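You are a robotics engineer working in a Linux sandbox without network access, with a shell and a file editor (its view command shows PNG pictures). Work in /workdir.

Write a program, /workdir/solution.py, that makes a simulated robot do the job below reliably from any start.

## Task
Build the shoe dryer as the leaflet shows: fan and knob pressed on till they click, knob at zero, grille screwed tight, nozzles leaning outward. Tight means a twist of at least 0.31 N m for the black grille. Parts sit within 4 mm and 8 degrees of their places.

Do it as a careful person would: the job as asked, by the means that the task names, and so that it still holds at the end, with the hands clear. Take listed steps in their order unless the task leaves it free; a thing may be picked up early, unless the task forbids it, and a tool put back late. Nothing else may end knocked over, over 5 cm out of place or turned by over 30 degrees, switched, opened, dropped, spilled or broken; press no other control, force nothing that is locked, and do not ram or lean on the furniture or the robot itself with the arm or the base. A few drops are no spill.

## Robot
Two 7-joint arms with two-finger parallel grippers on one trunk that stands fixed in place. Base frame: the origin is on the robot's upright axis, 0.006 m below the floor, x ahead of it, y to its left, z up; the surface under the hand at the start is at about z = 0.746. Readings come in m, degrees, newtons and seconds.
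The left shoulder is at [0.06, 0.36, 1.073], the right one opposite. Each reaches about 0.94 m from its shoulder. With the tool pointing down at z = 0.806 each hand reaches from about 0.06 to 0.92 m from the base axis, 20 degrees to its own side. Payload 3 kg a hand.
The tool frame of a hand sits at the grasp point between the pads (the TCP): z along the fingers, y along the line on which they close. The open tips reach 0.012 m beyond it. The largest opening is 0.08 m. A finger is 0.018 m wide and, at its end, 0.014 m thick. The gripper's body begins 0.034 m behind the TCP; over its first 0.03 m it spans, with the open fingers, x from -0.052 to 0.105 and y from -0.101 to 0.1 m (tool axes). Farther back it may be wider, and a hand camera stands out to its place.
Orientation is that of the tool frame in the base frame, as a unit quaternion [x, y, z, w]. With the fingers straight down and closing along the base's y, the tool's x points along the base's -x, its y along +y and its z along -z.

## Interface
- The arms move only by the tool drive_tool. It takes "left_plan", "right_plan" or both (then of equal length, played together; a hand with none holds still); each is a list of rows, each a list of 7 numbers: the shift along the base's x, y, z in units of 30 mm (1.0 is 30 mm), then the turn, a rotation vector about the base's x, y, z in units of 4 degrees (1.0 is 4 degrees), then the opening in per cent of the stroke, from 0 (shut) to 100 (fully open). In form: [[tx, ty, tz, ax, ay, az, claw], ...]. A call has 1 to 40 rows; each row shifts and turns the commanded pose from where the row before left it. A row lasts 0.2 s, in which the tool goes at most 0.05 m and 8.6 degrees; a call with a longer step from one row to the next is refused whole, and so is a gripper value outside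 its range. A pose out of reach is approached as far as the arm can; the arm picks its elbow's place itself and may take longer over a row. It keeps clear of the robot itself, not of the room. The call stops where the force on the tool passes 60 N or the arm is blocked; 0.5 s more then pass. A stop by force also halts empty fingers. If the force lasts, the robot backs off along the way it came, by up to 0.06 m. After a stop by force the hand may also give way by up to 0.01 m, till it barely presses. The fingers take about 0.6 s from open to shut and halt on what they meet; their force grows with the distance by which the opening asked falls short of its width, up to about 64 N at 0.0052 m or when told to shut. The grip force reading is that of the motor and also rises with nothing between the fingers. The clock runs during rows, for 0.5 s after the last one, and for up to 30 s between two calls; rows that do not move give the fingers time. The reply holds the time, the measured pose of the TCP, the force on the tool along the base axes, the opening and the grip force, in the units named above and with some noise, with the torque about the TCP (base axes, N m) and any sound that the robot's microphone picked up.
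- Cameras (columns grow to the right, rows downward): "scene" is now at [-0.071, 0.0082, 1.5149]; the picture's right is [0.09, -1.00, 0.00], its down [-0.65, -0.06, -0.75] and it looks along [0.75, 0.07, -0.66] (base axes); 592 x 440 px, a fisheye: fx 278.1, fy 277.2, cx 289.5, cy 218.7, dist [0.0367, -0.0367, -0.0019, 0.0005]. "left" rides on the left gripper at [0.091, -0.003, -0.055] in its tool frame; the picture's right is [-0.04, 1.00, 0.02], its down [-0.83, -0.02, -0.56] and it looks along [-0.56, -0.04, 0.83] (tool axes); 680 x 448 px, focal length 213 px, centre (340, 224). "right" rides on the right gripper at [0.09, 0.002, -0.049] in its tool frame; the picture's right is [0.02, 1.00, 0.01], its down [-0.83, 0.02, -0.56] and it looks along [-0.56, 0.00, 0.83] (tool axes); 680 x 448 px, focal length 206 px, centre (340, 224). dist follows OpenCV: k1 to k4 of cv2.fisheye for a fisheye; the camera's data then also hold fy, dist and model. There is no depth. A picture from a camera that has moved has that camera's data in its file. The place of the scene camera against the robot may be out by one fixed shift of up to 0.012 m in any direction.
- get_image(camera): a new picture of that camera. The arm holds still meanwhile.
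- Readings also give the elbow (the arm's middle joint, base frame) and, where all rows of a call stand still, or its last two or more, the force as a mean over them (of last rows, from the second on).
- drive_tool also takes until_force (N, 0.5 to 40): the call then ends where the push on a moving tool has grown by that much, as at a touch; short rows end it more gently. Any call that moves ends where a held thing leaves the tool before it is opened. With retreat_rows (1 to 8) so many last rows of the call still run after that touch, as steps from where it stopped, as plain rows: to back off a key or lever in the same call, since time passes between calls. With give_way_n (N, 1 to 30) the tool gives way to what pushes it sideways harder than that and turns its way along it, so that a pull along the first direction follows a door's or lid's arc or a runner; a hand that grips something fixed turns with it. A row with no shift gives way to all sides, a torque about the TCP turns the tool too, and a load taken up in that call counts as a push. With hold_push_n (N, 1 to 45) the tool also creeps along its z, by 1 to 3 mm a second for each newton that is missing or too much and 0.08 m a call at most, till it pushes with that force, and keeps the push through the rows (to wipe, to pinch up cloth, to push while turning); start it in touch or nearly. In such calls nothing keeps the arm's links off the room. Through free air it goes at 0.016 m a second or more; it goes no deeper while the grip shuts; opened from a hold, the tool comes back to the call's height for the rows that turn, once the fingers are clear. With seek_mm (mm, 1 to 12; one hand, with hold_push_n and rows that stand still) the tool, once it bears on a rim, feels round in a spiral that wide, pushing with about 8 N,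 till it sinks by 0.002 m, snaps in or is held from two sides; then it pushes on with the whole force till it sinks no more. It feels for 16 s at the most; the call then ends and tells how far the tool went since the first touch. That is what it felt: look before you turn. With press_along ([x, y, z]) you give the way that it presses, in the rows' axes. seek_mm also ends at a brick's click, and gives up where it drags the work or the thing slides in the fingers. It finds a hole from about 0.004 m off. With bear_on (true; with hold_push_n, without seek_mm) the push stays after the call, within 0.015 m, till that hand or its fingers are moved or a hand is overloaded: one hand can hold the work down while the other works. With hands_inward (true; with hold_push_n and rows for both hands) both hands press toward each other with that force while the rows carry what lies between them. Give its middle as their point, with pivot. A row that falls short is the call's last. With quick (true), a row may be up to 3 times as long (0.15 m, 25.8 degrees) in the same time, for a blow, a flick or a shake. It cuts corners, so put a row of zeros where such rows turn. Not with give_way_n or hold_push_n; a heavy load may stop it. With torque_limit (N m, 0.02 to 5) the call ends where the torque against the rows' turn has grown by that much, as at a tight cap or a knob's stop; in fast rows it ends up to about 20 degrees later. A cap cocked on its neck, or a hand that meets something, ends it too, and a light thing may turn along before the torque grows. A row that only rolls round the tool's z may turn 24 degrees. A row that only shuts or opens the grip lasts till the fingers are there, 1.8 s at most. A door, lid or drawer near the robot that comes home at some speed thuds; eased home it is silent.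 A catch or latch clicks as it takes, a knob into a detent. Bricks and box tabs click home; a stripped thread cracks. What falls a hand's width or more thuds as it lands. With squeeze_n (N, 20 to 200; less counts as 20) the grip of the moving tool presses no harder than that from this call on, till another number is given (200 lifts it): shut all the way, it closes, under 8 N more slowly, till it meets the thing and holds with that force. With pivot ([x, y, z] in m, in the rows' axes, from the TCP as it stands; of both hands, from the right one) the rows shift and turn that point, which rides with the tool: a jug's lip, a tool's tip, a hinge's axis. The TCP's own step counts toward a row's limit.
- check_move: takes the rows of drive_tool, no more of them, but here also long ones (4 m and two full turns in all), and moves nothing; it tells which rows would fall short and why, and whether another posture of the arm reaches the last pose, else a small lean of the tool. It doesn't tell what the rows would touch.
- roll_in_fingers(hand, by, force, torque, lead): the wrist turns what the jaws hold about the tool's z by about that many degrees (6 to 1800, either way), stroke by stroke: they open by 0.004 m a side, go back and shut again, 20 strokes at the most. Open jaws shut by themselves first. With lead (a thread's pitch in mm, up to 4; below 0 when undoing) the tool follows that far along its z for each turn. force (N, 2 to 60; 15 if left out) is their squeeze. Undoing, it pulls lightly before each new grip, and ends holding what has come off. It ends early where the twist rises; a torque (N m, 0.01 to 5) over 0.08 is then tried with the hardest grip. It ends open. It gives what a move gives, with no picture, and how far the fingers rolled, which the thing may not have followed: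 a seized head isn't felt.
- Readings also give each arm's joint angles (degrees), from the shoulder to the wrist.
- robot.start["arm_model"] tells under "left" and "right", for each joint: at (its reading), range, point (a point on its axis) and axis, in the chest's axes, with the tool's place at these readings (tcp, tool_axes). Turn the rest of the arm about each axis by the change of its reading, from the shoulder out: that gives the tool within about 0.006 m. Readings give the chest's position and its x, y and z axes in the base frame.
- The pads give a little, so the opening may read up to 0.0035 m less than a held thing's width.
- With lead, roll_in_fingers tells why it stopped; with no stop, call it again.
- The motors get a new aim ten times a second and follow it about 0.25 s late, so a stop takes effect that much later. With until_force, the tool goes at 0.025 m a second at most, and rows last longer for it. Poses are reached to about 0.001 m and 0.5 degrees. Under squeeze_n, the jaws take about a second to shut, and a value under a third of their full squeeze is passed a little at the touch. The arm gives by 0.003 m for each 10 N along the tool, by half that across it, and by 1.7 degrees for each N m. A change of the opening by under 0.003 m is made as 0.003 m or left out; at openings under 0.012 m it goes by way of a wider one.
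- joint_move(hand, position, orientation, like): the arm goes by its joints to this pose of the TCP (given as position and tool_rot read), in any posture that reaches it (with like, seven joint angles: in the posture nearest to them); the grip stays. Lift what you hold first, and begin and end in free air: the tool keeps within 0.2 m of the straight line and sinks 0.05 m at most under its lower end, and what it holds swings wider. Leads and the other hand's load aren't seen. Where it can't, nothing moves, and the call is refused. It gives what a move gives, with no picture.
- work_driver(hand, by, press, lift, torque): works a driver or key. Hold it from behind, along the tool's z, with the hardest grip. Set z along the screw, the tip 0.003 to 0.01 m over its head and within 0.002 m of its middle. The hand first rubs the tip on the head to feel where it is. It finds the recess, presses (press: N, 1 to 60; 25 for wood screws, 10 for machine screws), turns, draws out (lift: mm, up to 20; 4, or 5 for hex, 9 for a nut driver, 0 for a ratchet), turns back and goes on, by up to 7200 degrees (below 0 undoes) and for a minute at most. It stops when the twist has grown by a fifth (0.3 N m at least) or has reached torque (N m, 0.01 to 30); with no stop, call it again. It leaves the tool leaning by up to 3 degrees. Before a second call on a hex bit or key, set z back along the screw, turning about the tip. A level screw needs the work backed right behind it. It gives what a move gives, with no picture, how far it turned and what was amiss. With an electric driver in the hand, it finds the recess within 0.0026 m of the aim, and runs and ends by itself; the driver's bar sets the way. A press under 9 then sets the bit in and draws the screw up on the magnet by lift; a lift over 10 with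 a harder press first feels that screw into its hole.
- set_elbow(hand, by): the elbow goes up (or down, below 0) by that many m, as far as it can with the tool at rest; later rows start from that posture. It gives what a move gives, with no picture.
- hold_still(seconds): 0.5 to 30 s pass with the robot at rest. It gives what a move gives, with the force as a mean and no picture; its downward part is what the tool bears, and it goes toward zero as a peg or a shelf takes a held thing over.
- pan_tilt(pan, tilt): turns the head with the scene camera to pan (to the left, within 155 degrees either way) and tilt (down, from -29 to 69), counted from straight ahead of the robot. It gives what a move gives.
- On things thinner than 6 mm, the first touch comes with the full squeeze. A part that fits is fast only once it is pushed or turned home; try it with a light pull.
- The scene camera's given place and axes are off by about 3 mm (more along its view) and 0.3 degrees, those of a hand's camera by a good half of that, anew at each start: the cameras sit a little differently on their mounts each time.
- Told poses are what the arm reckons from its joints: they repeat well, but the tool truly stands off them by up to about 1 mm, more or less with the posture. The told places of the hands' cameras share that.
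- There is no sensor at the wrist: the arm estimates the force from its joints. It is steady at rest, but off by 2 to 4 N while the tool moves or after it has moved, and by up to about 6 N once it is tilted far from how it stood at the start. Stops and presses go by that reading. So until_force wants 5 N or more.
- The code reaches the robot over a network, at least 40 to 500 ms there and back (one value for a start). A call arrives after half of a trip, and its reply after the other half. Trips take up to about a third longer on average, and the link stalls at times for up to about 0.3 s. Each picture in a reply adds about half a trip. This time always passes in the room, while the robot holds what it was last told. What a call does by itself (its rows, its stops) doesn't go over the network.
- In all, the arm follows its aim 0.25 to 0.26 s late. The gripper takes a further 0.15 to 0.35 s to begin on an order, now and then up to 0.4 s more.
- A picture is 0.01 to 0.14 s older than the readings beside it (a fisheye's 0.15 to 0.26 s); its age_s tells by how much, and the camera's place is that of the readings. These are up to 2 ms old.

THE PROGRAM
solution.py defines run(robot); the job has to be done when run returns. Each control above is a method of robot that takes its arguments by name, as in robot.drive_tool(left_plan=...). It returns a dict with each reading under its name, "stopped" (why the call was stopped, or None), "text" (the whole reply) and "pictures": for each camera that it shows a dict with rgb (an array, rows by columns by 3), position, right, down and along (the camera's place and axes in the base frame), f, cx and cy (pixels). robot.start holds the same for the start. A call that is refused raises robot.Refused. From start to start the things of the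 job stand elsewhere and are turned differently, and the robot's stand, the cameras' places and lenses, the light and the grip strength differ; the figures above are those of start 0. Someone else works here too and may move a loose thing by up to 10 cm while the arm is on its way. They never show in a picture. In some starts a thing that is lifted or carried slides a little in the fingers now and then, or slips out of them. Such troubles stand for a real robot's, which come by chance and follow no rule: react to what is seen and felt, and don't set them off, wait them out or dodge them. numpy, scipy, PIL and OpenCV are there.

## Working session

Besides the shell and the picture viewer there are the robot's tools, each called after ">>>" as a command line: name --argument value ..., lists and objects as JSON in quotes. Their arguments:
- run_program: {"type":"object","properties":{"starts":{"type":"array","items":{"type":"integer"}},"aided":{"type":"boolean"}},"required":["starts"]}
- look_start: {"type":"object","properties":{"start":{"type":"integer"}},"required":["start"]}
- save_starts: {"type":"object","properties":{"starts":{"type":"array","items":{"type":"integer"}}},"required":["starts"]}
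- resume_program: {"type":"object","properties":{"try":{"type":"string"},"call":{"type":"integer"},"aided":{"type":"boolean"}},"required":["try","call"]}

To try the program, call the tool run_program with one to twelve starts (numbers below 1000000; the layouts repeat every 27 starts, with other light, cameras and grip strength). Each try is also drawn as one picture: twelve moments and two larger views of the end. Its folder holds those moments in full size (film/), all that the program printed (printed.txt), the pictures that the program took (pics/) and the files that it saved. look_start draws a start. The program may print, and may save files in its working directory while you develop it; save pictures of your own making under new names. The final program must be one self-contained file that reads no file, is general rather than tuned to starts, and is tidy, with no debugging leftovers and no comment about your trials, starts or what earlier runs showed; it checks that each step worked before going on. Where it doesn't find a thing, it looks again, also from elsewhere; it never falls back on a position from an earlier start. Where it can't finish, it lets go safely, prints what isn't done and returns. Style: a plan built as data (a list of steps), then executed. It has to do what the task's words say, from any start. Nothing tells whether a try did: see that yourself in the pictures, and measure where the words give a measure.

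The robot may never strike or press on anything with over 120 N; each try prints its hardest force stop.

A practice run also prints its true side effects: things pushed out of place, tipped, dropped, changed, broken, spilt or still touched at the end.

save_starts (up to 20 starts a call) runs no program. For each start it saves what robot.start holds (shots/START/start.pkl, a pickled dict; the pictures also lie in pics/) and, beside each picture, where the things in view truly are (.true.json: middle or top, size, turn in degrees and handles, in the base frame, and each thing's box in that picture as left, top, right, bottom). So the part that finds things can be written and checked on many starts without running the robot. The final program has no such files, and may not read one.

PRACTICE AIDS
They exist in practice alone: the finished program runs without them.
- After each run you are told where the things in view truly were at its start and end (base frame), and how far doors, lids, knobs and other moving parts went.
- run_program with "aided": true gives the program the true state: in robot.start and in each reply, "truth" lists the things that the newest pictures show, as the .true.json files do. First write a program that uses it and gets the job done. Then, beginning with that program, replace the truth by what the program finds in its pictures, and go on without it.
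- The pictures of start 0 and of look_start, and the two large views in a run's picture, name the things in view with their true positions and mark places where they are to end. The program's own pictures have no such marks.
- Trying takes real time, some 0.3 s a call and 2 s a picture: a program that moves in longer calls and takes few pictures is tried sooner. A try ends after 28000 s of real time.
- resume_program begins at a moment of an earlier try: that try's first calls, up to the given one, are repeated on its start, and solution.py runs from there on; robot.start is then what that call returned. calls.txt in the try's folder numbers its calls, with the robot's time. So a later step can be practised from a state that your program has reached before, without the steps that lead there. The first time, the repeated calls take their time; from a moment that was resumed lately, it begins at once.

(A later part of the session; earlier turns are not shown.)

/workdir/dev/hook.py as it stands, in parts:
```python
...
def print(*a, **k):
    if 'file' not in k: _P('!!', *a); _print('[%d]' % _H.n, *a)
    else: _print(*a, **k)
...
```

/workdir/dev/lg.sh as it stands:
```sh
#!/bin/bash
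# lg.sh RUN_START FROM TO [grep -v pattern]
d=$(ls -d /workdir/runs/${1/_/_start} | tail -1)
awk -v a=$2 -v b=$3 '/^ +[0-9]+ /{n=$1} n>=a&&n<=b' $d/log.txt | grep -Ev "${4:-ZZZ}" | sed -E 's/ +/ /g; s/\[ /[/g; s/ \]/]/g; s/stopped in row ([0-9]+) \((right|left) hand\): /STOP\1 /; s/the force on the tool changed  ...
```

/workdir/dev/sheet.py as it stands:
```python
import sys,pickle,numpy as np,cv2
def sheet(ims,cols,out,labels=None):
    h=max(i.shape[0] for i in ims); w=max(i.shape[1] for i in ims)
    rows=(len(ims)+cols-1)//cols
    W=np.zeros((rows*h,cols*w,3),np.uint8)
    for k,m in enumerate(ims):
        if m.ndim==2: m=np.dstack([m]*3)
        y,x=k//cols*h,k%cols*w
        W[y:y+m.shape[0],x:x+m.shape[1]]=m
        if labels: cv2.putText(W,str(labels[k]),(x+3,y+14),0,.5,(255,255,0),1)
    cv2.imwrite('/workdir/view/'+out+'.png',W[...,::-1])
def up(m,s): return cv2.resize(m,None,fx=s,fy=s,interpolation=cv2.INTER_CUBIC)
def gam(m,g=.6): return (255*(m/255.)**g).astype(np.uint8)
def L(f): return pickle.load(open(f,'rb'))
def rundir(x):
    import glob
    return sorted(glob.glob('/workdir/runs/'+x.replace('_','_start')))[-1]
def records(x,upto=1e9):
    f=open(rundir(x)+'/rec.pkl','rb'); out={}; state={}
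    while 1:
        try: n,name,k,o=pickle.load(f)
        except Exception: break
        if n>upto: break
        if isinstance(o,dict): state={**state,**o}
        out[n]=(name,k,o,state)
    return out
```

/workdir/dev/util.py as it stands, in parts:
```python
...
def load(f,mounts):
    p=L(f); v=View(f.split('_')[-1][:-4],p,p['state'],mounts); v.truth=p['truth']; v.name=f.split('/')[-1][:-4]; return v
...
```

```bash
cd /workdir/dev; W=150 ./lg.sh 029_10 515 545 | grep -v 'img\|follow ' | head -40; echo; W=150 ./lg.sh 031_25 496 513 | head -50
```

```text
 515 t704 R approach/park/straighten joint 1 [0 0 0] hand=right position=[0.34, -0.31, 1.09] orientation=[0.0, 1.0, 0.0, 6.123233995736766e-17] like=[
 516 t705 L approach/travel/drive 3 [92. -18.7 11.2] -> [433. 290.6 1100.] F [-0.2 0.2 -0.2] Tz 0.11 w52.1 E20
 517 t708 L approach/travel/drive 3 [110.3 -15.1 -24.7] -> [541.7 275.9 1077.1] F [2.6 -0.4 -1.1] Tz -0.01 w52.1 E3
 518 t709 L approach/travel/drive 4 [103.5 -7.1 -69.2] -> [645.3 269.5 1007.1] F [2.4 0.7 -0.9] Tz 0.04 w52.1 E2
 519 t712 L approach/travel/drive 4 [79.6 2.4 -108.8] -> [725. 271.7 898.2] F [1.4 1.1 0.7] Tz 0.16 w52.1 E12
 520 t712 L travel/reach/drive 1 [0.2 -0.1 -11.5] -> [726. 271.4 887.4] F [0.7 0.6 0.9] Tz 0.06 w52.1 E12
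 522 t714 L approach/reach/drive 1 [0.2 0.6 -17.4] -> [725.4 271.7 870.] F [0.5 1.6 0.5] Tz 0.02 w52.1 E13
 523 t716 L approach/lower/drive 9 [0.1 0. -43.8] until_force=6 -> [725.4 271.7 825.5] F [2.1 0.8 1.1] Tz 0.2 w52.1 E16
 short -0.2
 525 t718 L take_hold/close_on/grip 1 [0. 0. 0.] -> [725.4 271.7 825.7] F [1.9 0.4 1.2] Tz 0.17 w42.0 E16
 held nozzle 0.64 0.66 [-0. -0.5 0. 0. -0. 0.2] err [-0.3 0.9 1.2] yaw 0 tilt 0.1/0
 527 t720 L pick/reach/drive 3 [-0.3 -0.1 16.] -> [725.4 272. 841.2] F [2. 0.7 -7.6] Tz -0.12 w42.0 E16
 held nozzle 0.56 0.68 [-2.7 0.2 2.3 0.2 -2.7 0.4] err [-0. 1.2 0.3] yaw -0 tilt 3.1/3
 GROUND FOLLOWS
 529 t722 L pick/lower/drive 4 [0. -0.1 -15.9] until_force=10 -> [725.4 271.5 826.5] F [2.3 0.6 -0.9] Tz 0.13 w42.0 E15
 short 0.8
 530 t724 R pick/pull_off/grip 1 [0. 0. 0.] -> [339.9 -310. 1090.] F [2.2 -0.1 1.3] Tz -0.01 w0.0 E2
 531 t729 L pick/reach/drive 4 [0. 0.1 20.8] -> [725.6 271.6 846.2] F [0.5 0.7 -5.9] Tz 0.0 w42.0 E15
 held nozzle 0.65 0.68 [-0.7 -0.2 -0.2 0. -0.1 0.1] err [-0.1 1.3 0.7] yaw -0 tilt 2.8/4
 GROUND FOLLOWS
 533 t731 L pick/lower/drive 5 [-0. 0. -20.9] until_force=10 -> [725.3 272.1 826.7] F [2. 1.4 0.9] Tz 0.13 w42.0 E15
 short 1.0
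 534 t732 R pick/pull_off/grip 1 [0. 0. 0.] -> [339.8 -310.1 1090.] F [1.9 -1. 0.5] Tz 0.02 w0.0 E2
 535 check_move right hand would fall short: row 26, 27, 28, 29, 30, 31, 32, 33, 34, 35, 36, 37, 38, 39, 40 (row 26: the arm would meet the other arm;
 536 t737 L pick/reach/drive 5 [0. -0.1 25.8] -> [726. 272.6 850.6] F [1.6 1.2 -5.] Tz 0.04 w42.0 E16
 held nozzle 0.61 0.68 [-0.7 -0.1 -0.2 -0. -0.1 0.3] err [0.1 0.7 1.4] yaw -1 tilt 3.0/5
 GROUND FOLLOWS
 538 t739 L pick/lower/drive 6 [-0.1 -0.2 -25.7] until_force=10 -> [725.9 271.7 827.1] F [0.1 -0.9 3.2] Tz 0.31 w42.0 E16
 short 1.4
 539 t740 R pick/pull_off/grip 1 [0. 0. 0.] -> [339.8 -310.1 1090.] F [2.2 -0.8 0.3] Tz 0.05 w0.0 E2
 540 t745 L pick/lower/drive 1 [-0.1 0. -0.3] until_force=10 -> [725.5 271.9 826.9] F [-0.6 -1.3 4.4] Tz 0.4 w42.0 E17
 short 1.2
 541 t747 L release/lift_off/grip 1 [0. 0. 0.] -> [725.4 271.8 826.9] F [2.2 -0.1 2.4] Tz 0.14 w52.1 E15
 542 t749 L release/lift_off/drive 6 [-0. 0. 61.7] -> [725. 272.2 886.6] F [2.4 -0.4 -2.1] Tz 0.12 w52.1 E15
!! first low nozzle: the part does not come off its peg

 496 t789 L pick/reach/drive 3 [0.3 0.1 16.1] -> [639.5 666.5 841.3] F [1. -0.9 -7.9] Tz -0.07 w42.3 E54
 497 img left pick/watch/look
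 held nozzle 0.41 0.55 [-4.3 -0.2 1.8 0.1 -2.5 -0.2] err [0.4 0.2 0.2] yaw -0 tilt 2.6/4
 GROUND FOLLOWS
 498 t798 L pick/rock/drive 40 [-2.4 -0.9 -2.2] -> [637. 665.8 839.7] F [0.4 -1.5 -6.] Tz 0.0 w42.3 E53
 499 t807 L pick/rock/drive 40 [-2.1 -0.8 0.] -> [635.7 665.4 839.3] F [0.3 -2.3 -5.] Tz 0.06 w42.3 E52
 500 t816 L pick/rock/drive 40 [-2.1 -0.8 0.] -> [632.9 664.9 839.1] F [0.3 -0.4 -4.9] Tz 0.02 w42.3 E52
 501 t819 L pick/rock/drive 10 [6.5 2.5 0.3] -> [639.3 666.6 839.9] F [-1.6 -1.8 -5.4] Tz 0.07 w42.3 E54
 502 img left pick/watch/look
 held nozzle 0.51 0.55 [-0.3 -0.3 -0. 0. -0. 0.1] err [0.5 -0.5 0.9] yaw 0 tilt 2.4/4
 503 t820 L pick/reach/drive 2 [-0.1 -0.2 6.] -> [639.5 666. 845.2] F [-1.7 -0.9 -6.2] Tz 0.05 w42.3 E55
 504 img left pick/watch/look
 held nozzle 0.51 0.55 [-0.3 -0.1 -0.1 0. -0. 0.2] err [0.7 -0.6 0.2] yaw 0 tilt 2.7/5
 505 t822 L carry/travel/drive 2 [0.2 -0.4 27.8] -> [639.6 666.3 872.8] F [0.7 -1.1 -7.] Tz -0.11 w42.3 E53
 506 t826 L carry/travel/drive 14 [101.5 -227.3 161.6] -> [741.1 438.6 1034.8] F [0.8 0.5 -1.7] Tz -0.09 w42.3 E6
 507 t829 L carry/travel/drive 12 [-6.1 -253.5 -1.5] -> [734.7 186. 1033.6] F [0.9 -1.1 -2.] Tz -0.04 w42.3 E25
 508 t830 L travel/reach/drive 1 [0.1 -0.2 -3.7] -> [734.8 185.7 1029.6] F [0.7 -0.9 -1.4] Tz 0.11 w42.3 E25
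 509 img left insert/watch/look
 held nozzle 0.17 0.25 [-2.3 -0.5 2.4 0.3 -2.9 -0.8] err [-2.7 21. -0.6] yaw -0 tilt 3.1/46
 follow base 0.61 [-0.3 0.2 0. 0. -0. 0.1] err [0.4 -0.1 1.4] yaw -0 tilt 0.1/0 
 follow long duct None [0. 0. 0. 0. 0. 0.] err [0.3 0.2 0.1] yaw -1 tilt 0.0/0 
 510 t831 L insert/reach/drive 2 [-0.1 -2.1 -15.9] -> [735. 183.5 1013.8] F [1.2 -0.6 -1.1] Tz -0.09 w42.3 E25
 511 img left insert/watch/look
 held nozzle 0.24 0.31 [-4.2 -1.2 1.1 0.4 -4.2 -0.4] err [-2.4 21.3 -0.2] yaw 0 tilt 4.1/43
 follow base 0.56 [0.2 -0.2 -0. -0. -0. -0.1] err [0.6 -0.4 1.4] yaw -0 tilt 0.1/0 
 follow long duct None [0. 0. 0. 0. 0. 0.] err [0.5 -0.1 0.1] yaw -1 tilt 0.0/0 
 512 t833 L insert/reach/drive 1 [0.9 -2.6 -0.7] -> [735.7 181.3 1012.9] F [1. -0.1 -0.5] Tz 0.02 w42.3 E23
 513 t835 L insert/lower/drive 7 [0. -0.2 -31.] until_force=6 -> [736.1 180.3 981.9] F [0.1 -0.3 -1.4] Tz -0.08 w42.3 E24
 short -0.2
!! first high nozzle: the part meets no seat
== STEP first high nozzle 1 call 513 t 835.0 cpu 81
```

```bash
cd /workdir/dev; sed -n '696,716p' ../runs/031_start2/log.txt | sed -E 's/ +/ /g' | cut -c1-150; echo ...; sed -n '1030,1051p' ../runs/031_start2/log.txt | sed -E 's/ +/ /g' | cut -c1-150; echo; sed -n '922,1003p' ../runs/031_start1/log.txt | sed -E 's/ +/ /g' | grep -v 'img\|rock/drive 40' | cut -c1-150
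```

```text
 524 t778 L take_hold/reach/drive 1 [0.6 0.1 0.1] -> [893.6 200.4 826.5] F [-0.9 -1.1 1. ] Tz 0.12 w27.5 E19
 525 t779 L take_hold/close_on/grip 1 [0. 0. 0.] -> [893.8 200.7 826.7] F [-0.6 -0.9 1.5] Tz 0.22 w18.5 E19
 526 img left pick/watch/look
 held nozzle 0.47 0.48 [-0.2 0.4 -0. -0.1 -0. -0.1] err [0.4 0.7 0. ] yaw -0 tilt 0.2/1
 527 t780 L pick/reach/drive 3 [ 0.4 0.3 15.8] -> [894.2 201.3 841.8] F [-1.5 -0.6 -4.8] Tz 0.04 w18.5 E20
 528 img left pick/watch/look
 held nozzle 0.45 0.5 [-0.7 -0.8 -0.2 -0.1 -0. -0.5] err [ 1.4 0.5 -0.1] yaw 0 tilt 0.8/1
 GROUND FOLLOWS
 529 t790 L pick/rock/drive 40 [-1.6 -3.5 -3.3] -> [893.1 197.5 838.7] F [-0.9 -0.6 -0.2] Tz 0.28 w18.4 E19
 530 t798 L pick/rock/drive 40 [0.6 1.3 0.5] -> [893.1 198.3 839.6] F [-0.7 -1.3 0.4] Tz 0.06 w18.4 E18
 531 t803 L pick/rock/drive 20 [0.9 2.1 1. ] -> [894.2 200.4 840.5] F [-1.2 -0.6 0.9] Tz 0.12 w18.4 E21
 532 img left pick/watch/look
 held nozzle 0.44 0.47 [ 0.8 1.4 0.2 -0.3 0. 0.8] err [0.9 0.5 1. ] yaw -0 tilt 0.3/0
 533 t804 L pick/reach/drive 2 [-0.3 0.1 6.1] -> [894.3 200.7 846.7] F [-1.5 -1.7 -1.3] Tz 0.19 w18.4 E22
 534 img left pick/watch/look
 held nozzle 0.47 0.49 [ 0. 0.1 0. -0.1 -0. 0.1] err [1. 0.8 1.2] yaw -0 tilt 0.5/0
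 535 t806 L carry/travel/drive 2 [ 0.4 -0. 39.3] -> [894.3 201.3 885.4] F [-1.6 -2.1 -0.1] Tz 0.21 w18.4 E24
 536 t807 L carry/travel/drive 3 [-103.2 -33.5 0.2] -> [791.8 168. 885.6] F [ 0. -1.2 1. ] Tz 0.1 w18.4 E33
 537 t809 L carry/travel/drive 4 [-132.5 -1.3 33.8] -> [658.3 166.2 919.4] F [-1.2 -0.3 1.3] Tz 0.13 w18.4 E30
 538 t811 L carry/travel/drive 5 [-147. 35.7 -75.7] -> [511.8 201.8 844.2] F [-2. -0.9 0.9] Tz 0.13 w18.4 E32
 539 img left set_down/watch/look
...
 737 t1096 L approach/reach/drive 2 [ -4.3 -12. -16.7] -> [952.8 353.7 865.4] F [-0.8 -0.8 0.3] Tz 0.3 w27.4 E8
 738 t1099 L approach/lower/drive 10 [ -4.2 -25.2 -40.2] until_force=6 -> [948.7 328.5 826.1] F [-0.1 -1. 1. ] Tz 0.09 w27.4 E13
 short 0.4
 739 img left approach/watch/look
 follow nozzle 0.5 [ 0.1 -0.4 -0.2 -0.5 0. 0.2] err [ 0.2 -0.2 0.4] yaw -1 tilt 0.7/0 
 740 t1101 L take_hold/reach/drive 1 [-0.1 0.3 -0.6] -> [948.7 329.4 825.6] F [-0.8 -1.2 -0.2] Tz 0.43 w27.4 E13
 741 t1102 L take_hold/close_on/grip 1 [0. 0. 0.] -> [948.7 328.8 825.7] F [-1.6 -2.8 0.3] Tz 0.38 w18.8 E13
 742 img left pick/watch/look
 held nozzle 0.5 0.51 [-0.2 0.1 -0. 0.1 -0. 0.1] err [ 0.3 -0. 0.5] yaw -1 tilt 0.6/0
 743 t1104 L pick/reach/drive 3 [ 0.2 -0.2 16.3] -> [947.9 328.7 841.4] F [ 0. -0.6 -3.2] Tz 0.15 w18.7 E12
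 744 img left pick/watch/look
 held nozzle 0.5 0.5 [-0. -0.3 -0. 0.1 -0. -0.2] err [ 0.5 -0. 0.2] yaw -2 tilt 0.4/1
 745 t1106 L carry/travel/drive 3 [-18.7 -70.7 64. ] -> [930.5 261.1 906.4] F [ 2.9 3.6 -2.4] Tz -0.18 w18.7 E36
 746 t1108 L carry/travel/drive 4 [-59.5 -60.3 76.6] -> [870.2 198.5 981.3] F [ 1. -1.3 -0.1] Tz 0.11 w18.7 E71
 747 t1109 L carry/travel/raise_elbow set_e 1 [0 0 0] hand=left by=0.015869299632471894 -> [870.4 198.3 982. ] F [-0.9 -0.3 -1.2] Tz 0.11 w18.7 E33
 748 t1111 L carry/travel/drive 6 [-96. -36.1 124.5] -> [ 774. 162.5 1106.3] F [-0.2 -1. 1. ] Tz 0.25 w18.7 E25
 749 t1114 L carry/travel/drive 7 [-128. -15.1 -133.1] -> [646.7 147.3 973.8] F [-0.9 -1.2 -0.8] Tz 0.35 w18.7 E17
 750 t1115 L travel/reach/drive 1 [-0.1 0. -3.2] -> [646.6 147.3 970.9] F [-1.4 -0.7 0.8] Tz 0.3 w18.7 E17
 751 img left insert/watch/look
 held nozzle 0.44 0.52 [ 0. 1. -0. -0.2 0. 1.1] err [0.8 0. 0.3] yaw 1 tilt 0.9/2
 follow base 0.16 [0. 0. 0. 0. 0. 0.] err [20.8 36.8 1. ] yaw 10 tilt 0.0/0 LOST
!! second low nozzle: the base is not where it was

 649 t919 L take_hold/reach/drive 1 [ 0.1 -0.2 0.2] -> [892.1 455.4 815.4] F [0.7 2.3 1.7] Tz 0.01 w28.9 E31
 650 t921 L take_hold/close_on/grip 1 [0. 0. 0.] -> [892.2 455.9 815.4] F [ 0.9 1.3 -0.6] Tz 0.08 w22.6 E31
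 held nozzle 0.46 0.53 [ 0.1 -0.6 0.1 0.3 -0. -0.4] err [ 0.3 -2. -0.3] yaw 3 tilt 0.3/0
 652 t923 L pick/reach/drive 3 [-0.1 0.2 15.5] -> [893.1 456.4 832. ] F [ 1.7 1.2 -6. ] Tz -0.01 w22.6 E28
 held nozzle 0.4 0.54 [-0.4 -0.3 0. 0. -0. 0.3] err [ 0.5 -1.7 0.6] yaw 1 tilt 0.3/3
 GROUND FOLLOWS
 656 t944 L pick/rock/drive 8 [-0.6 -4.3 1.6] -> [893. 456.1 829.2] F [ 1.7 0.9 -4.4] Tz -0.06 w22.6 E28
 held nozzle 0.36 0.54 [-2.8 0. 2.2 1.5 -5.7 1.2] err [-1.4 -1.7 0.4] yaw 2 tilt 5.7/3
 658 t945 L pick/reach/drive 1 [-0.5 -0.1 5.9] -> [892.3 456.7 834.7] F [ 2.2 2.2 -5.5] Tz -0.1 w22.6 E29
 held nozzle 0.54 0.55 [-0.1 -0.5 0. 0.2 -0. 0.1] err [-1.8 -1.3 0.1] yaw 2 tilt 6.3/3
 GROUND FOLLOWS
 660 t946 L rock/reach/drive 1 [-0. -0.2 -5.8] -> [892.3 455.7 829.8] F [ 3.1 2.7 -2.1] Tz -0.05 w22.6 E27
 663 t966 L pick/rock/drive 8 [-0.6 -4.3 1.6] -> [891.4 457.3 828.8] F [ 1.1 0.6 -5.4] Tz 0.05 w22.6 E29
 held nozzle 0.53 0.55 [-0.3 0.1 -0. 0.1 -0. 0.3] err [-1.8 -1.7 0.3] yaw 2 tilt 6.1/3
 665 t967 L pick/reach/drive 2 [ 0.3 -0.5 6.2] -> [892.4 457. 835. ] F [ 2.1 1.9 -6.3] Tz -0.28 w22.6 E30
 held nozzle 0.55 0.56 [ 0.2 -0.5 0.1 0.2 0. -0.2] err [-1.7 -1.2 0.5] yaw 2 tilt 6.6/4
 GROUND FOLLOWS
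 667 t969 L rock/reach/drive 1 [-0. -0.3 -5.9] -> [892.5 455.6 830.3] F [ 2.4 0.6 -2.8] Tz -0.03 w22.6 E29
 670 t988 L pick/rock/drive 8 [-0.6 -4.3 1.6] -> [892.5 457.7 829. ] F [ 2.7 1.1 -4.1] Tz -0.1 w22.6 E30
 held nozzle 0.54 0.55 [0.1 0.2 0.1 0. 0. 0.1] err [-1.8 -1.5 0.4] yaw 2 tilt 6.3/3
 672 t990 L pick/reach/drive 2 [-0.2 -0.7 6. ] -> [892.6 456.9 835.3] F [ 2.1 1.2 -6. ] Tz -0.17 w22.6 E31
 held nozzle 0.54 0.55 [-0.2 0. -0.1 -0. -0. 0.3] err [-1.5 -2.2 0.7] yaw 2 tilt 7.0/3
 GROUND FOLLOWS
 674 t991 L rock/reach/drive 1 [-0.1 -0.2 -6. ] -> [892.4 456.1 829.5] F [ 2. 1.7 -2.4] Tz 0.1 w22.6 E29
 677 t1011 L pick/rock/drive 8 [-0.6 -4.3 1.6] -> [892.1 457.3 828.9] F [ 3.3 1.5 -5.3] Tz 0.07 w22.2 E31
 held nozzle 0.54 0.55 [ 0.3 -0.3 0.1 0.1 0. -0.2] err [-1.4 -1.1 0.3] yaw 2 tilt 6.4/3
 679 t1012 L pick/reach/drive 2 [-0. -0.3 6. ] -> [892.6 456.5 835.1] F [ 2. 1. -7.5] Tz -0.12 w22.2 E32
 held nozzle 0.55 0.57 [-0.2 0.5 -0. 0.1 -0. 0.2] err [-1.6 -1.4 0.2] yaw 1 tilt 6.9/3
 GROUND FOLLOWS
 681 t1014 L rock/reach/drive 1 [-0.1 -0.1 -5.9] -> [891.8 455.9 829.6] F [ 3.2 0.9 -5.2] Tz -0.13 w22.2 E30
 684 t1033 L pick/rock/drive 8 [-0.6 -4.3 1.6] -> [892.2 457.9 830.3] F [ 3.7 3.2 -0.2] Tz 0.14 w17.2 E28
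 held nozzle 0.17 0.35 [ 4.9 0.9 10.2 -0.9 2.3 1. ] err [-1.5 -0.6 4.6] yaw 0 tilt 4.9/2
 686 t1034 L pick/reach/drive 1 [ 0. -2. 5.1] -> [892.3 454.9 833.4] F [ 3.6 0.9 -2.3] Tz 0.1 w17.2 E27
 held nozzle 0.36 0.55 [ 1.8 2.9 3.1 -1.3 1.3 1.1] err [-1.3 -1.3 0.1] yaw -1 tilt 4.3/3
 GROUND FOLLOWS
 688 t1036 L rock/reach/drive 1 [-0.1 1. -4. ] -> [892.5 456. 830.6] F [3.5 1.4 1.4] Tz 0.17 w17.2 E27
 691 t1055 L pick/rock/drive 8 [-0.6 -4.3 1.6] -> [892.1 458.1 831.6] F [5.6 2.5 1.7] Tz 0.14 w16.4 E28
 held nozzle 0.46 0.55 [ 0.7 -0.8 0.1 0.1 0. -0.6] err [-1. -1. 1.4] yaw -1 tilt 3.6/2
 693 t1057 L pick/reach/drive 1 [ 0.1 -2.2 3.8] -> [891.8 454.7 834.3] F [ 4. 2.2 -0.5] Tz 0.09 w16.4 E28
 held nozzle 0.5 0.55 [ 0.1 -0.2 0.1 0.1 -0. -0.1] err [-2.4 -0.8 0.7] yaw -1 tilt 3.9/3
 GROUND FOLLOWS
 695 t1058 L rock/reach/drive 1 [ 0.1 0.3 -5.7] -> [892.1 455.9 831.1] F [3.8 3.3 4.4] Tz 0.02 w16.4 E28
 698 t1078 L pick/rock/drive 8 [-0.6 -4.3 1.6] -> [892.8 455.8 831.5] F [ 4.6 -0.1 6.8] Tz 0.38 w16.4 E29
 held nozzle 0.45 0.54 [ 0.7 -0.5 3. 0.7 -0.4 0.1] err [-0.9 -1.1 0.2] yaw -0 tilt 4.0/1
 700 t1079 L pick/reach/drive 1 [-0.6 0.1 3.9] -> [891.4 455. 832.6] F [5. 1.4 1.2] Tz 0.1 w16.4 E30
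 701 t1080 L pick/reach/drive 1 [0.8 0.9 2.8] -> [891.8 454.6 833.3] F [ 1.7 -1.7 -2.1] Tz 0.22 w16.4 E28
 held nozzle 0.53 0.55 [ 0.1 0.3 0.1 0.1 0. -0.2] err [-1.8 -1.2 0.2] yaw -0 tilt 3.9/2
 703 t1082 L carry/travel/drive 4 [ -31.5 -100.2 70.4] -> [863.1 374. 914.1] F [11. 23.6 4.1] Tz -0.75 w16.8 E44
 704 t1084 L carry/travel/drive 8 [ -87.9 -108.3 193.5] -> [ 772.4 256.1 1101.4] F [ 2.2 13.6 -0.9] Tz -0.15 w22.2 E30
 705 t1086 L carry/travel/drive 7 [-122.7 -42.1 -124.6] -> [701.2 219.1 976.5] F [2.1 0. 0.1] Tz 0.03 w0.0 E46 heard: thud, thud stopped in row 6 (lef
!! second low nozzle: the part has left the fingers
== STEP second low nozzle 1 call 705 t 1085.7 cpu 81
```

```bash
cd /workdir/dev; cat rp.py; python3 - <<'E'
from rp import *
import pickle
def it(p):
    f=open(p,'rb')
    while True:
        try: yield pickle.load(f)
        except EOFError: return
for n,name,k,o in it('../runs/031_start1/rec.pkl'):
    if 645<n<706 and name=='get_image':
        T=o['truth']; nz=min((x for x in T if 'teal' in x['name']),key=lambda x:norm(np.array(x['centre'][:2])*1000-(893,447))); b=[x for x in T if 'nozzle board' in x['name']]
        print(n,o.get('time_s'),nz['foot_top_z'],nz['tilt'],b and (b[0]['centre'],b[0]['tilt'],b[0]['foot_top_z']))
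        if n<650: print(b)
E
```

```text
"""replay helpers: job=replay('014_10',snap,upto) runs the current code on recorded replies"""
import os; os.environ['OMP_NUM_THREADS']='1'; os.environ['OPENBLAS_NUM_THREADS']='1'
import sys,glob,time,pickle
from sheet import *
exec(compile(open('/workdir/dev/main.py').read(),'/workdir/dev/main.py','exec'))
exec(open('/workdir/dev/hook.py').read().split("_lk = likeness")[0])
_s=open('/workdir/dev/hook.py').read(); exec(_s[_s.index('def _restore'):_s.index("_wrap(Job, 'prepare'")])
np.set_printoptions(precision=2)
def snap(x,n):
    d=rundir(x); k=max(k for k in (int(f.split('snap')[1][:-4]) for f in glob.glob(d+'/snap*.pkl')) if k<=n)
    return _restore(f'{d}/snap{k}.pkl')
def view(R,n,job):
    name,k,o,st=R[n]; v=View(k['camera'],o['pictures'][k['camera']],st,job.rig.mounts); v.truth=o.get('truth'); return v
def true_thing(v,shape,near):
    c=[x for x in v.truth if _tn(shape.name) in x['name']]; x=min(c,key=lambda x:norm(np.array(x['centre'])*1000-near))
    return Thing(shape,shift(*np.array(x['centre'])*1000)@turn(z=x['yaw'])@shift(*-shape.middle))
def draw(v,things,z=1,crop=None,size=300,others=None,pad=12):
    lo=np.zeros(2,int); m=gam(v.rgb,.7)
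    if crop is not None:
        uv=v.pixel(moved(v.inward@crop.pose,crop.shape.corners)); lo=np.clip(uv.min(0)-pad,0,[650,420]).astype(int); hi=np.clip(uv.max(0)+pad,lo+20,[680,448]).astype(int)
        m=m[lo[1]:hi[1],lo[0]:hi[0]]; z=size/max(hi-lo)
    m=cv2.resize(m,None,fx=z,fy=z,interpolation=cv2.INTER_CUBIC)
    for t in things:
        o=Outline(t,v,[x for x in (others or things) if x is not t],0)
        for q in (v.pixel(o.points)-lo+.5)*z-.5: cv2.circle(m,tuple(np.round(q).astype(int).tolist()),0 if z<2.5 else 1,(255,0,0) if t.shape.name!='knob' else (0,0,255),-1)
    return m
646 None [0.747, 0.842] 0 ([0.76, 0.414, 0.749], 0, [0.738, 0.759])
[{'name': 'nozzle board', 'centre': [0.76, 0.414, 0.749], 'size': [0.265, 0.313, 0.02], 'yaw': -101.0, 'tilt': 0, 'foot_top_z': [0.738, 0.759]}]
651 None [0.748, 0.843] 0 ([0.76, 0.414, 0.749], 0, [0.738, 0.76])
653 None [0.764, 0.861] 3 ([0.764, 0.41, 0.759], 3, [0.738, 0.779])
657 None [0.76, 0.858] 3 ([0.764, 0.408, 0.757], 3, [0.738, 0.775])
659 None [0.766, 0.864] 3 ([0.764, 0.408, 0.76], 4, [0.739, 0.781])
664 None [0.76, 0.858] 3 ([0.763, 0.409, 0.756], 3, [0.738, 0.774])
666 None [0.766, 0.864] 4 ([0.765, 0.409, 0.76], 4, [0.738, 0.781])
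671 None [0.76, 0.858] 3 ([0.764, 0.409, 0.756], 3, [0.738, 0.774])
673 None [0.766, 0.864] 3 ([0.765, 0.41, 0.76], 4, [0.738, 0.781])
678 None [0.76, 0.858] 3 ([0.763, 0.409, 0.756], 3, [0.738, 0.773])
680 None [0.766, 0.864] 3 ([0.764, 0.409, 0.759], 4, [0.738, 0.78])
685 None [0.749, 0.846] 2 ([0.764, 0.404, 0.749], 0, [0.738, 0.76])
687 None [0.751, 0.849] 3 ([0.765, 0.403, 0.751], 1, [0.738, 0.764])
692 None [0.748, 0.846] 2 ([0.765, 0.402, 0.749], 0, [0.738, 0.76])
694 None [0.75, 0.849] 3 ([0.765, 0.401, 0.751], 1, [0.738, 0.764])
699 None [0.747, 0.844] 1 ([0.766, 0.399, 0.749], 0, [0.738, 0.759])
702 None [0.748, 0.846] 2 ([0.765, 0.4, 0.749], 0, [0.738, 0.76])
```

```bash
cd /workdir/dev; ls ../shots | tr '\n' ' '; python3 - <<'E'
import json,glob,numpy as np
for s in range(27):
    T={}
    fs=glob.glob(f'/workdir/shots/{s}/pics/*.true.json')
    al=[]
    for f in fs:
        j=json.load(open(f)); j=j if isinstance(j,list) else j.get('things',j)
        al+=j
    g=lambda n:[x for x in al if n in x['name']]
    if not g('nozzle board'): print(s,'none'); continue
    b=g('nozzle board')[0]; base=g('dryer base')[0]; db=g('duct board')
    key='centre' if 'centre' in b else 'middle'
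    nz={tuple(x[key]):x for x in g('teal')}.values()
    a=np.radians(b['yaw']); R=np.array([[np.cos(a),np.sin(a)],[-np.sin(a),np.cos(a)]])
    print(s,'base',base['size'][0],'board',b['size'][:2],round(b['size'][1]/base['size'][0],3),np.round(b[key][:2],2),'pegged',[(tuple((R@(np.array(x[key][:2])-b[key][:2])*1000).round().astype(int).tolist()),round((x['yaw']-b['yaw'])%360)) for x in nz if abs((x['yaw']-b['yaw']+90)%180-90)<2.5 and x['tilt']<5])
E
```

```text
0 1 10 11 12 13 14 15 16 17 18 19 2 20 21 22 23 24 25 26 27 28 29 3 30 31 4 5 54 55 6 7 8 9 0 none
1 none
2 none
3 none
4 base 0.23 board [0.244, 0.294] 1.278 [0.81 0.2 ] pegged [((-55, 118), 180), ((-55, 44), 180), ((54, 119), 0)]
5 none
6 none
7 none
8 base 0.224 board [0.239, 0.31] 1.384 [0.64 0.3 ] pegged [((-54, 46), 180), ((53, 124), 0)]
9 base 0.228 board [0.231, 0.277] 1.215 [0.66 0.48] pegged [((-52, 111), 180), ((52, 111), 0), ((52, 42), 0)]
10 base 0.222 board [0.258, 0.309] 1.392 [0.68 0.34] pegged [((57, 124), 0), ((56, 47), 0)]
11 none
12 base 0.223 board [0.241, 0.302] 1.354 [0.63 0.34] pegged [((-54, 121), 180), ((-54, 46), 180), ((54, 121), 0)]
13 base 0.229 board [0.259, 0.29] 1.266 [0.68 0.36] pegged [((57, 116), 0), ((57, 43), 0)]
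14 none
15 none
16 base 0.227 board [0.244, 0.294] 1.295 [0.63 0.52] pegged [((54, 117), 0), ((80, 49), 178)]
17 none
18 none
19 none
20 none
21 none
22 base 0.228 board [0.252, 0.313] 1.373 [0.64 0.3 ] pegged [((55, 126), 0), ((55, 48), 0)]
23 base 0.237 board [0.253, 0.283] 1.194 [0.64 0.58] pegged [((-57, 113), 182), ((57, 42), 0)]
24 none
25 none
26 base 0.235 board [0.257, 0.277] 1.179 [0.7 0.3] pegged [((57, 111), 0), ((57, 41), 0)]
```

```bash
cd /workdir/dev; cat sheet.py | head -40; du -sh ../runs; df -h /workdir | tail -1; ls ../runs/*/rec.pkl | wc -l; cat t12.py | head -30
```

```text
import sys,pickle,numpy as np,cv2
def sheet(ims,cols,out,labels=None):
    h=max(i.shape[0] for i in ims); w=max(i.shape[1] for i in ims)
    rows=(len(ims)+cols-1)//cols
    W=np.zeros((rows*h,cols*w,3),np.uint8)
    for k,m in enumerate(ims):
        if m.ndim==2: m=np.dstack([m]*3)
        y,x=k//cols*h,k%cols*w
        W[y:y+m.shape[0],x:x+m.shape[1]]=m
        if labels: cv2.putText(W,str(labels[k]),(x+3,y+14),0,.5,(255,255,0),1)
    cv2.imwrite('/workdir/view/'+out+'.png',W[...,::-1])
def up(m,s): return cv2.resize(m,None,fx=s,fy=s,interpolation=cv2.INTER_CUBIC)
def gam(m,g=.6): return (255*(m/255.)**g).astype(np.uint8)
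def L(f): return pickle.load(open(f,'rb'))
def rundir(x):
    import glob
    return sorted(glob.glob('/workdir/runs/'+x.replace('_','_start')))[-1]
def records(x,upto=1e9):
    f=open(rundir(x)+'/rec.pkl','rb'); out={}; state={}
    while 1:
        try: n,name,k,o=pickle.load(f)
        except Exception: break
        if n>upto: break
        if isinstance(o,dict): state={**state,**o}
        out[n]=(name,k,o,state)
    return out
13G	../runs
/dev/vda        252G   15G   67G  18% /
47
from rp import *
R=records('023_10',530); job=snap('023_10',508); sc=job.scene
for near in ((727,282),(804,280)):
  part=min(sc.loose,key=lambda t:norm(t.middle[:2]-near))
  tool=part.pose@Grips(part.shape).poses[14]; into=inv(tool); points=np.concatenate([finger_points(0.0), BODY_POINTS])
  for label,seated in (('all',sc.seated),('long only',{k:v for k,v in sc.seated.items() if 'short' not in k and 'nozzle' not in k}),('low',{k:v for k,v in sc.seated.items() if 'duct' not in k and 'nozzle' not in k})):
    terrain=Terrain([sc.base,sc.leaflet,*sc.loose,*seated.values()],part.foot,(),sc.home)
    turns=lattice(range(0,360,20),range(-75,76,15),(-20,0,20)); T=turn(z=turns[:,0])@turn(y=180+turns[:,1])@turn(x=turns[:,2])
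    print(near,label)
    for y in range(230,400,30):
        row=[]
        for x in range(570,800,25):
            tools=shift(x,y,part.foot+19)@T; c=terrain.cost('right',tools,np.zeros(len(tools))); ok=np.isfinite(c)
            n=0
            if ok.any(): n=(np.min(gaps_to_gripper(moved(into@tools[ok],points),42),0)>14).sum()
            row.append('%3d/%-3d'%(n,np.isfinite(posture('right',tools)[1]).sum()))
        print(y,*row)
```

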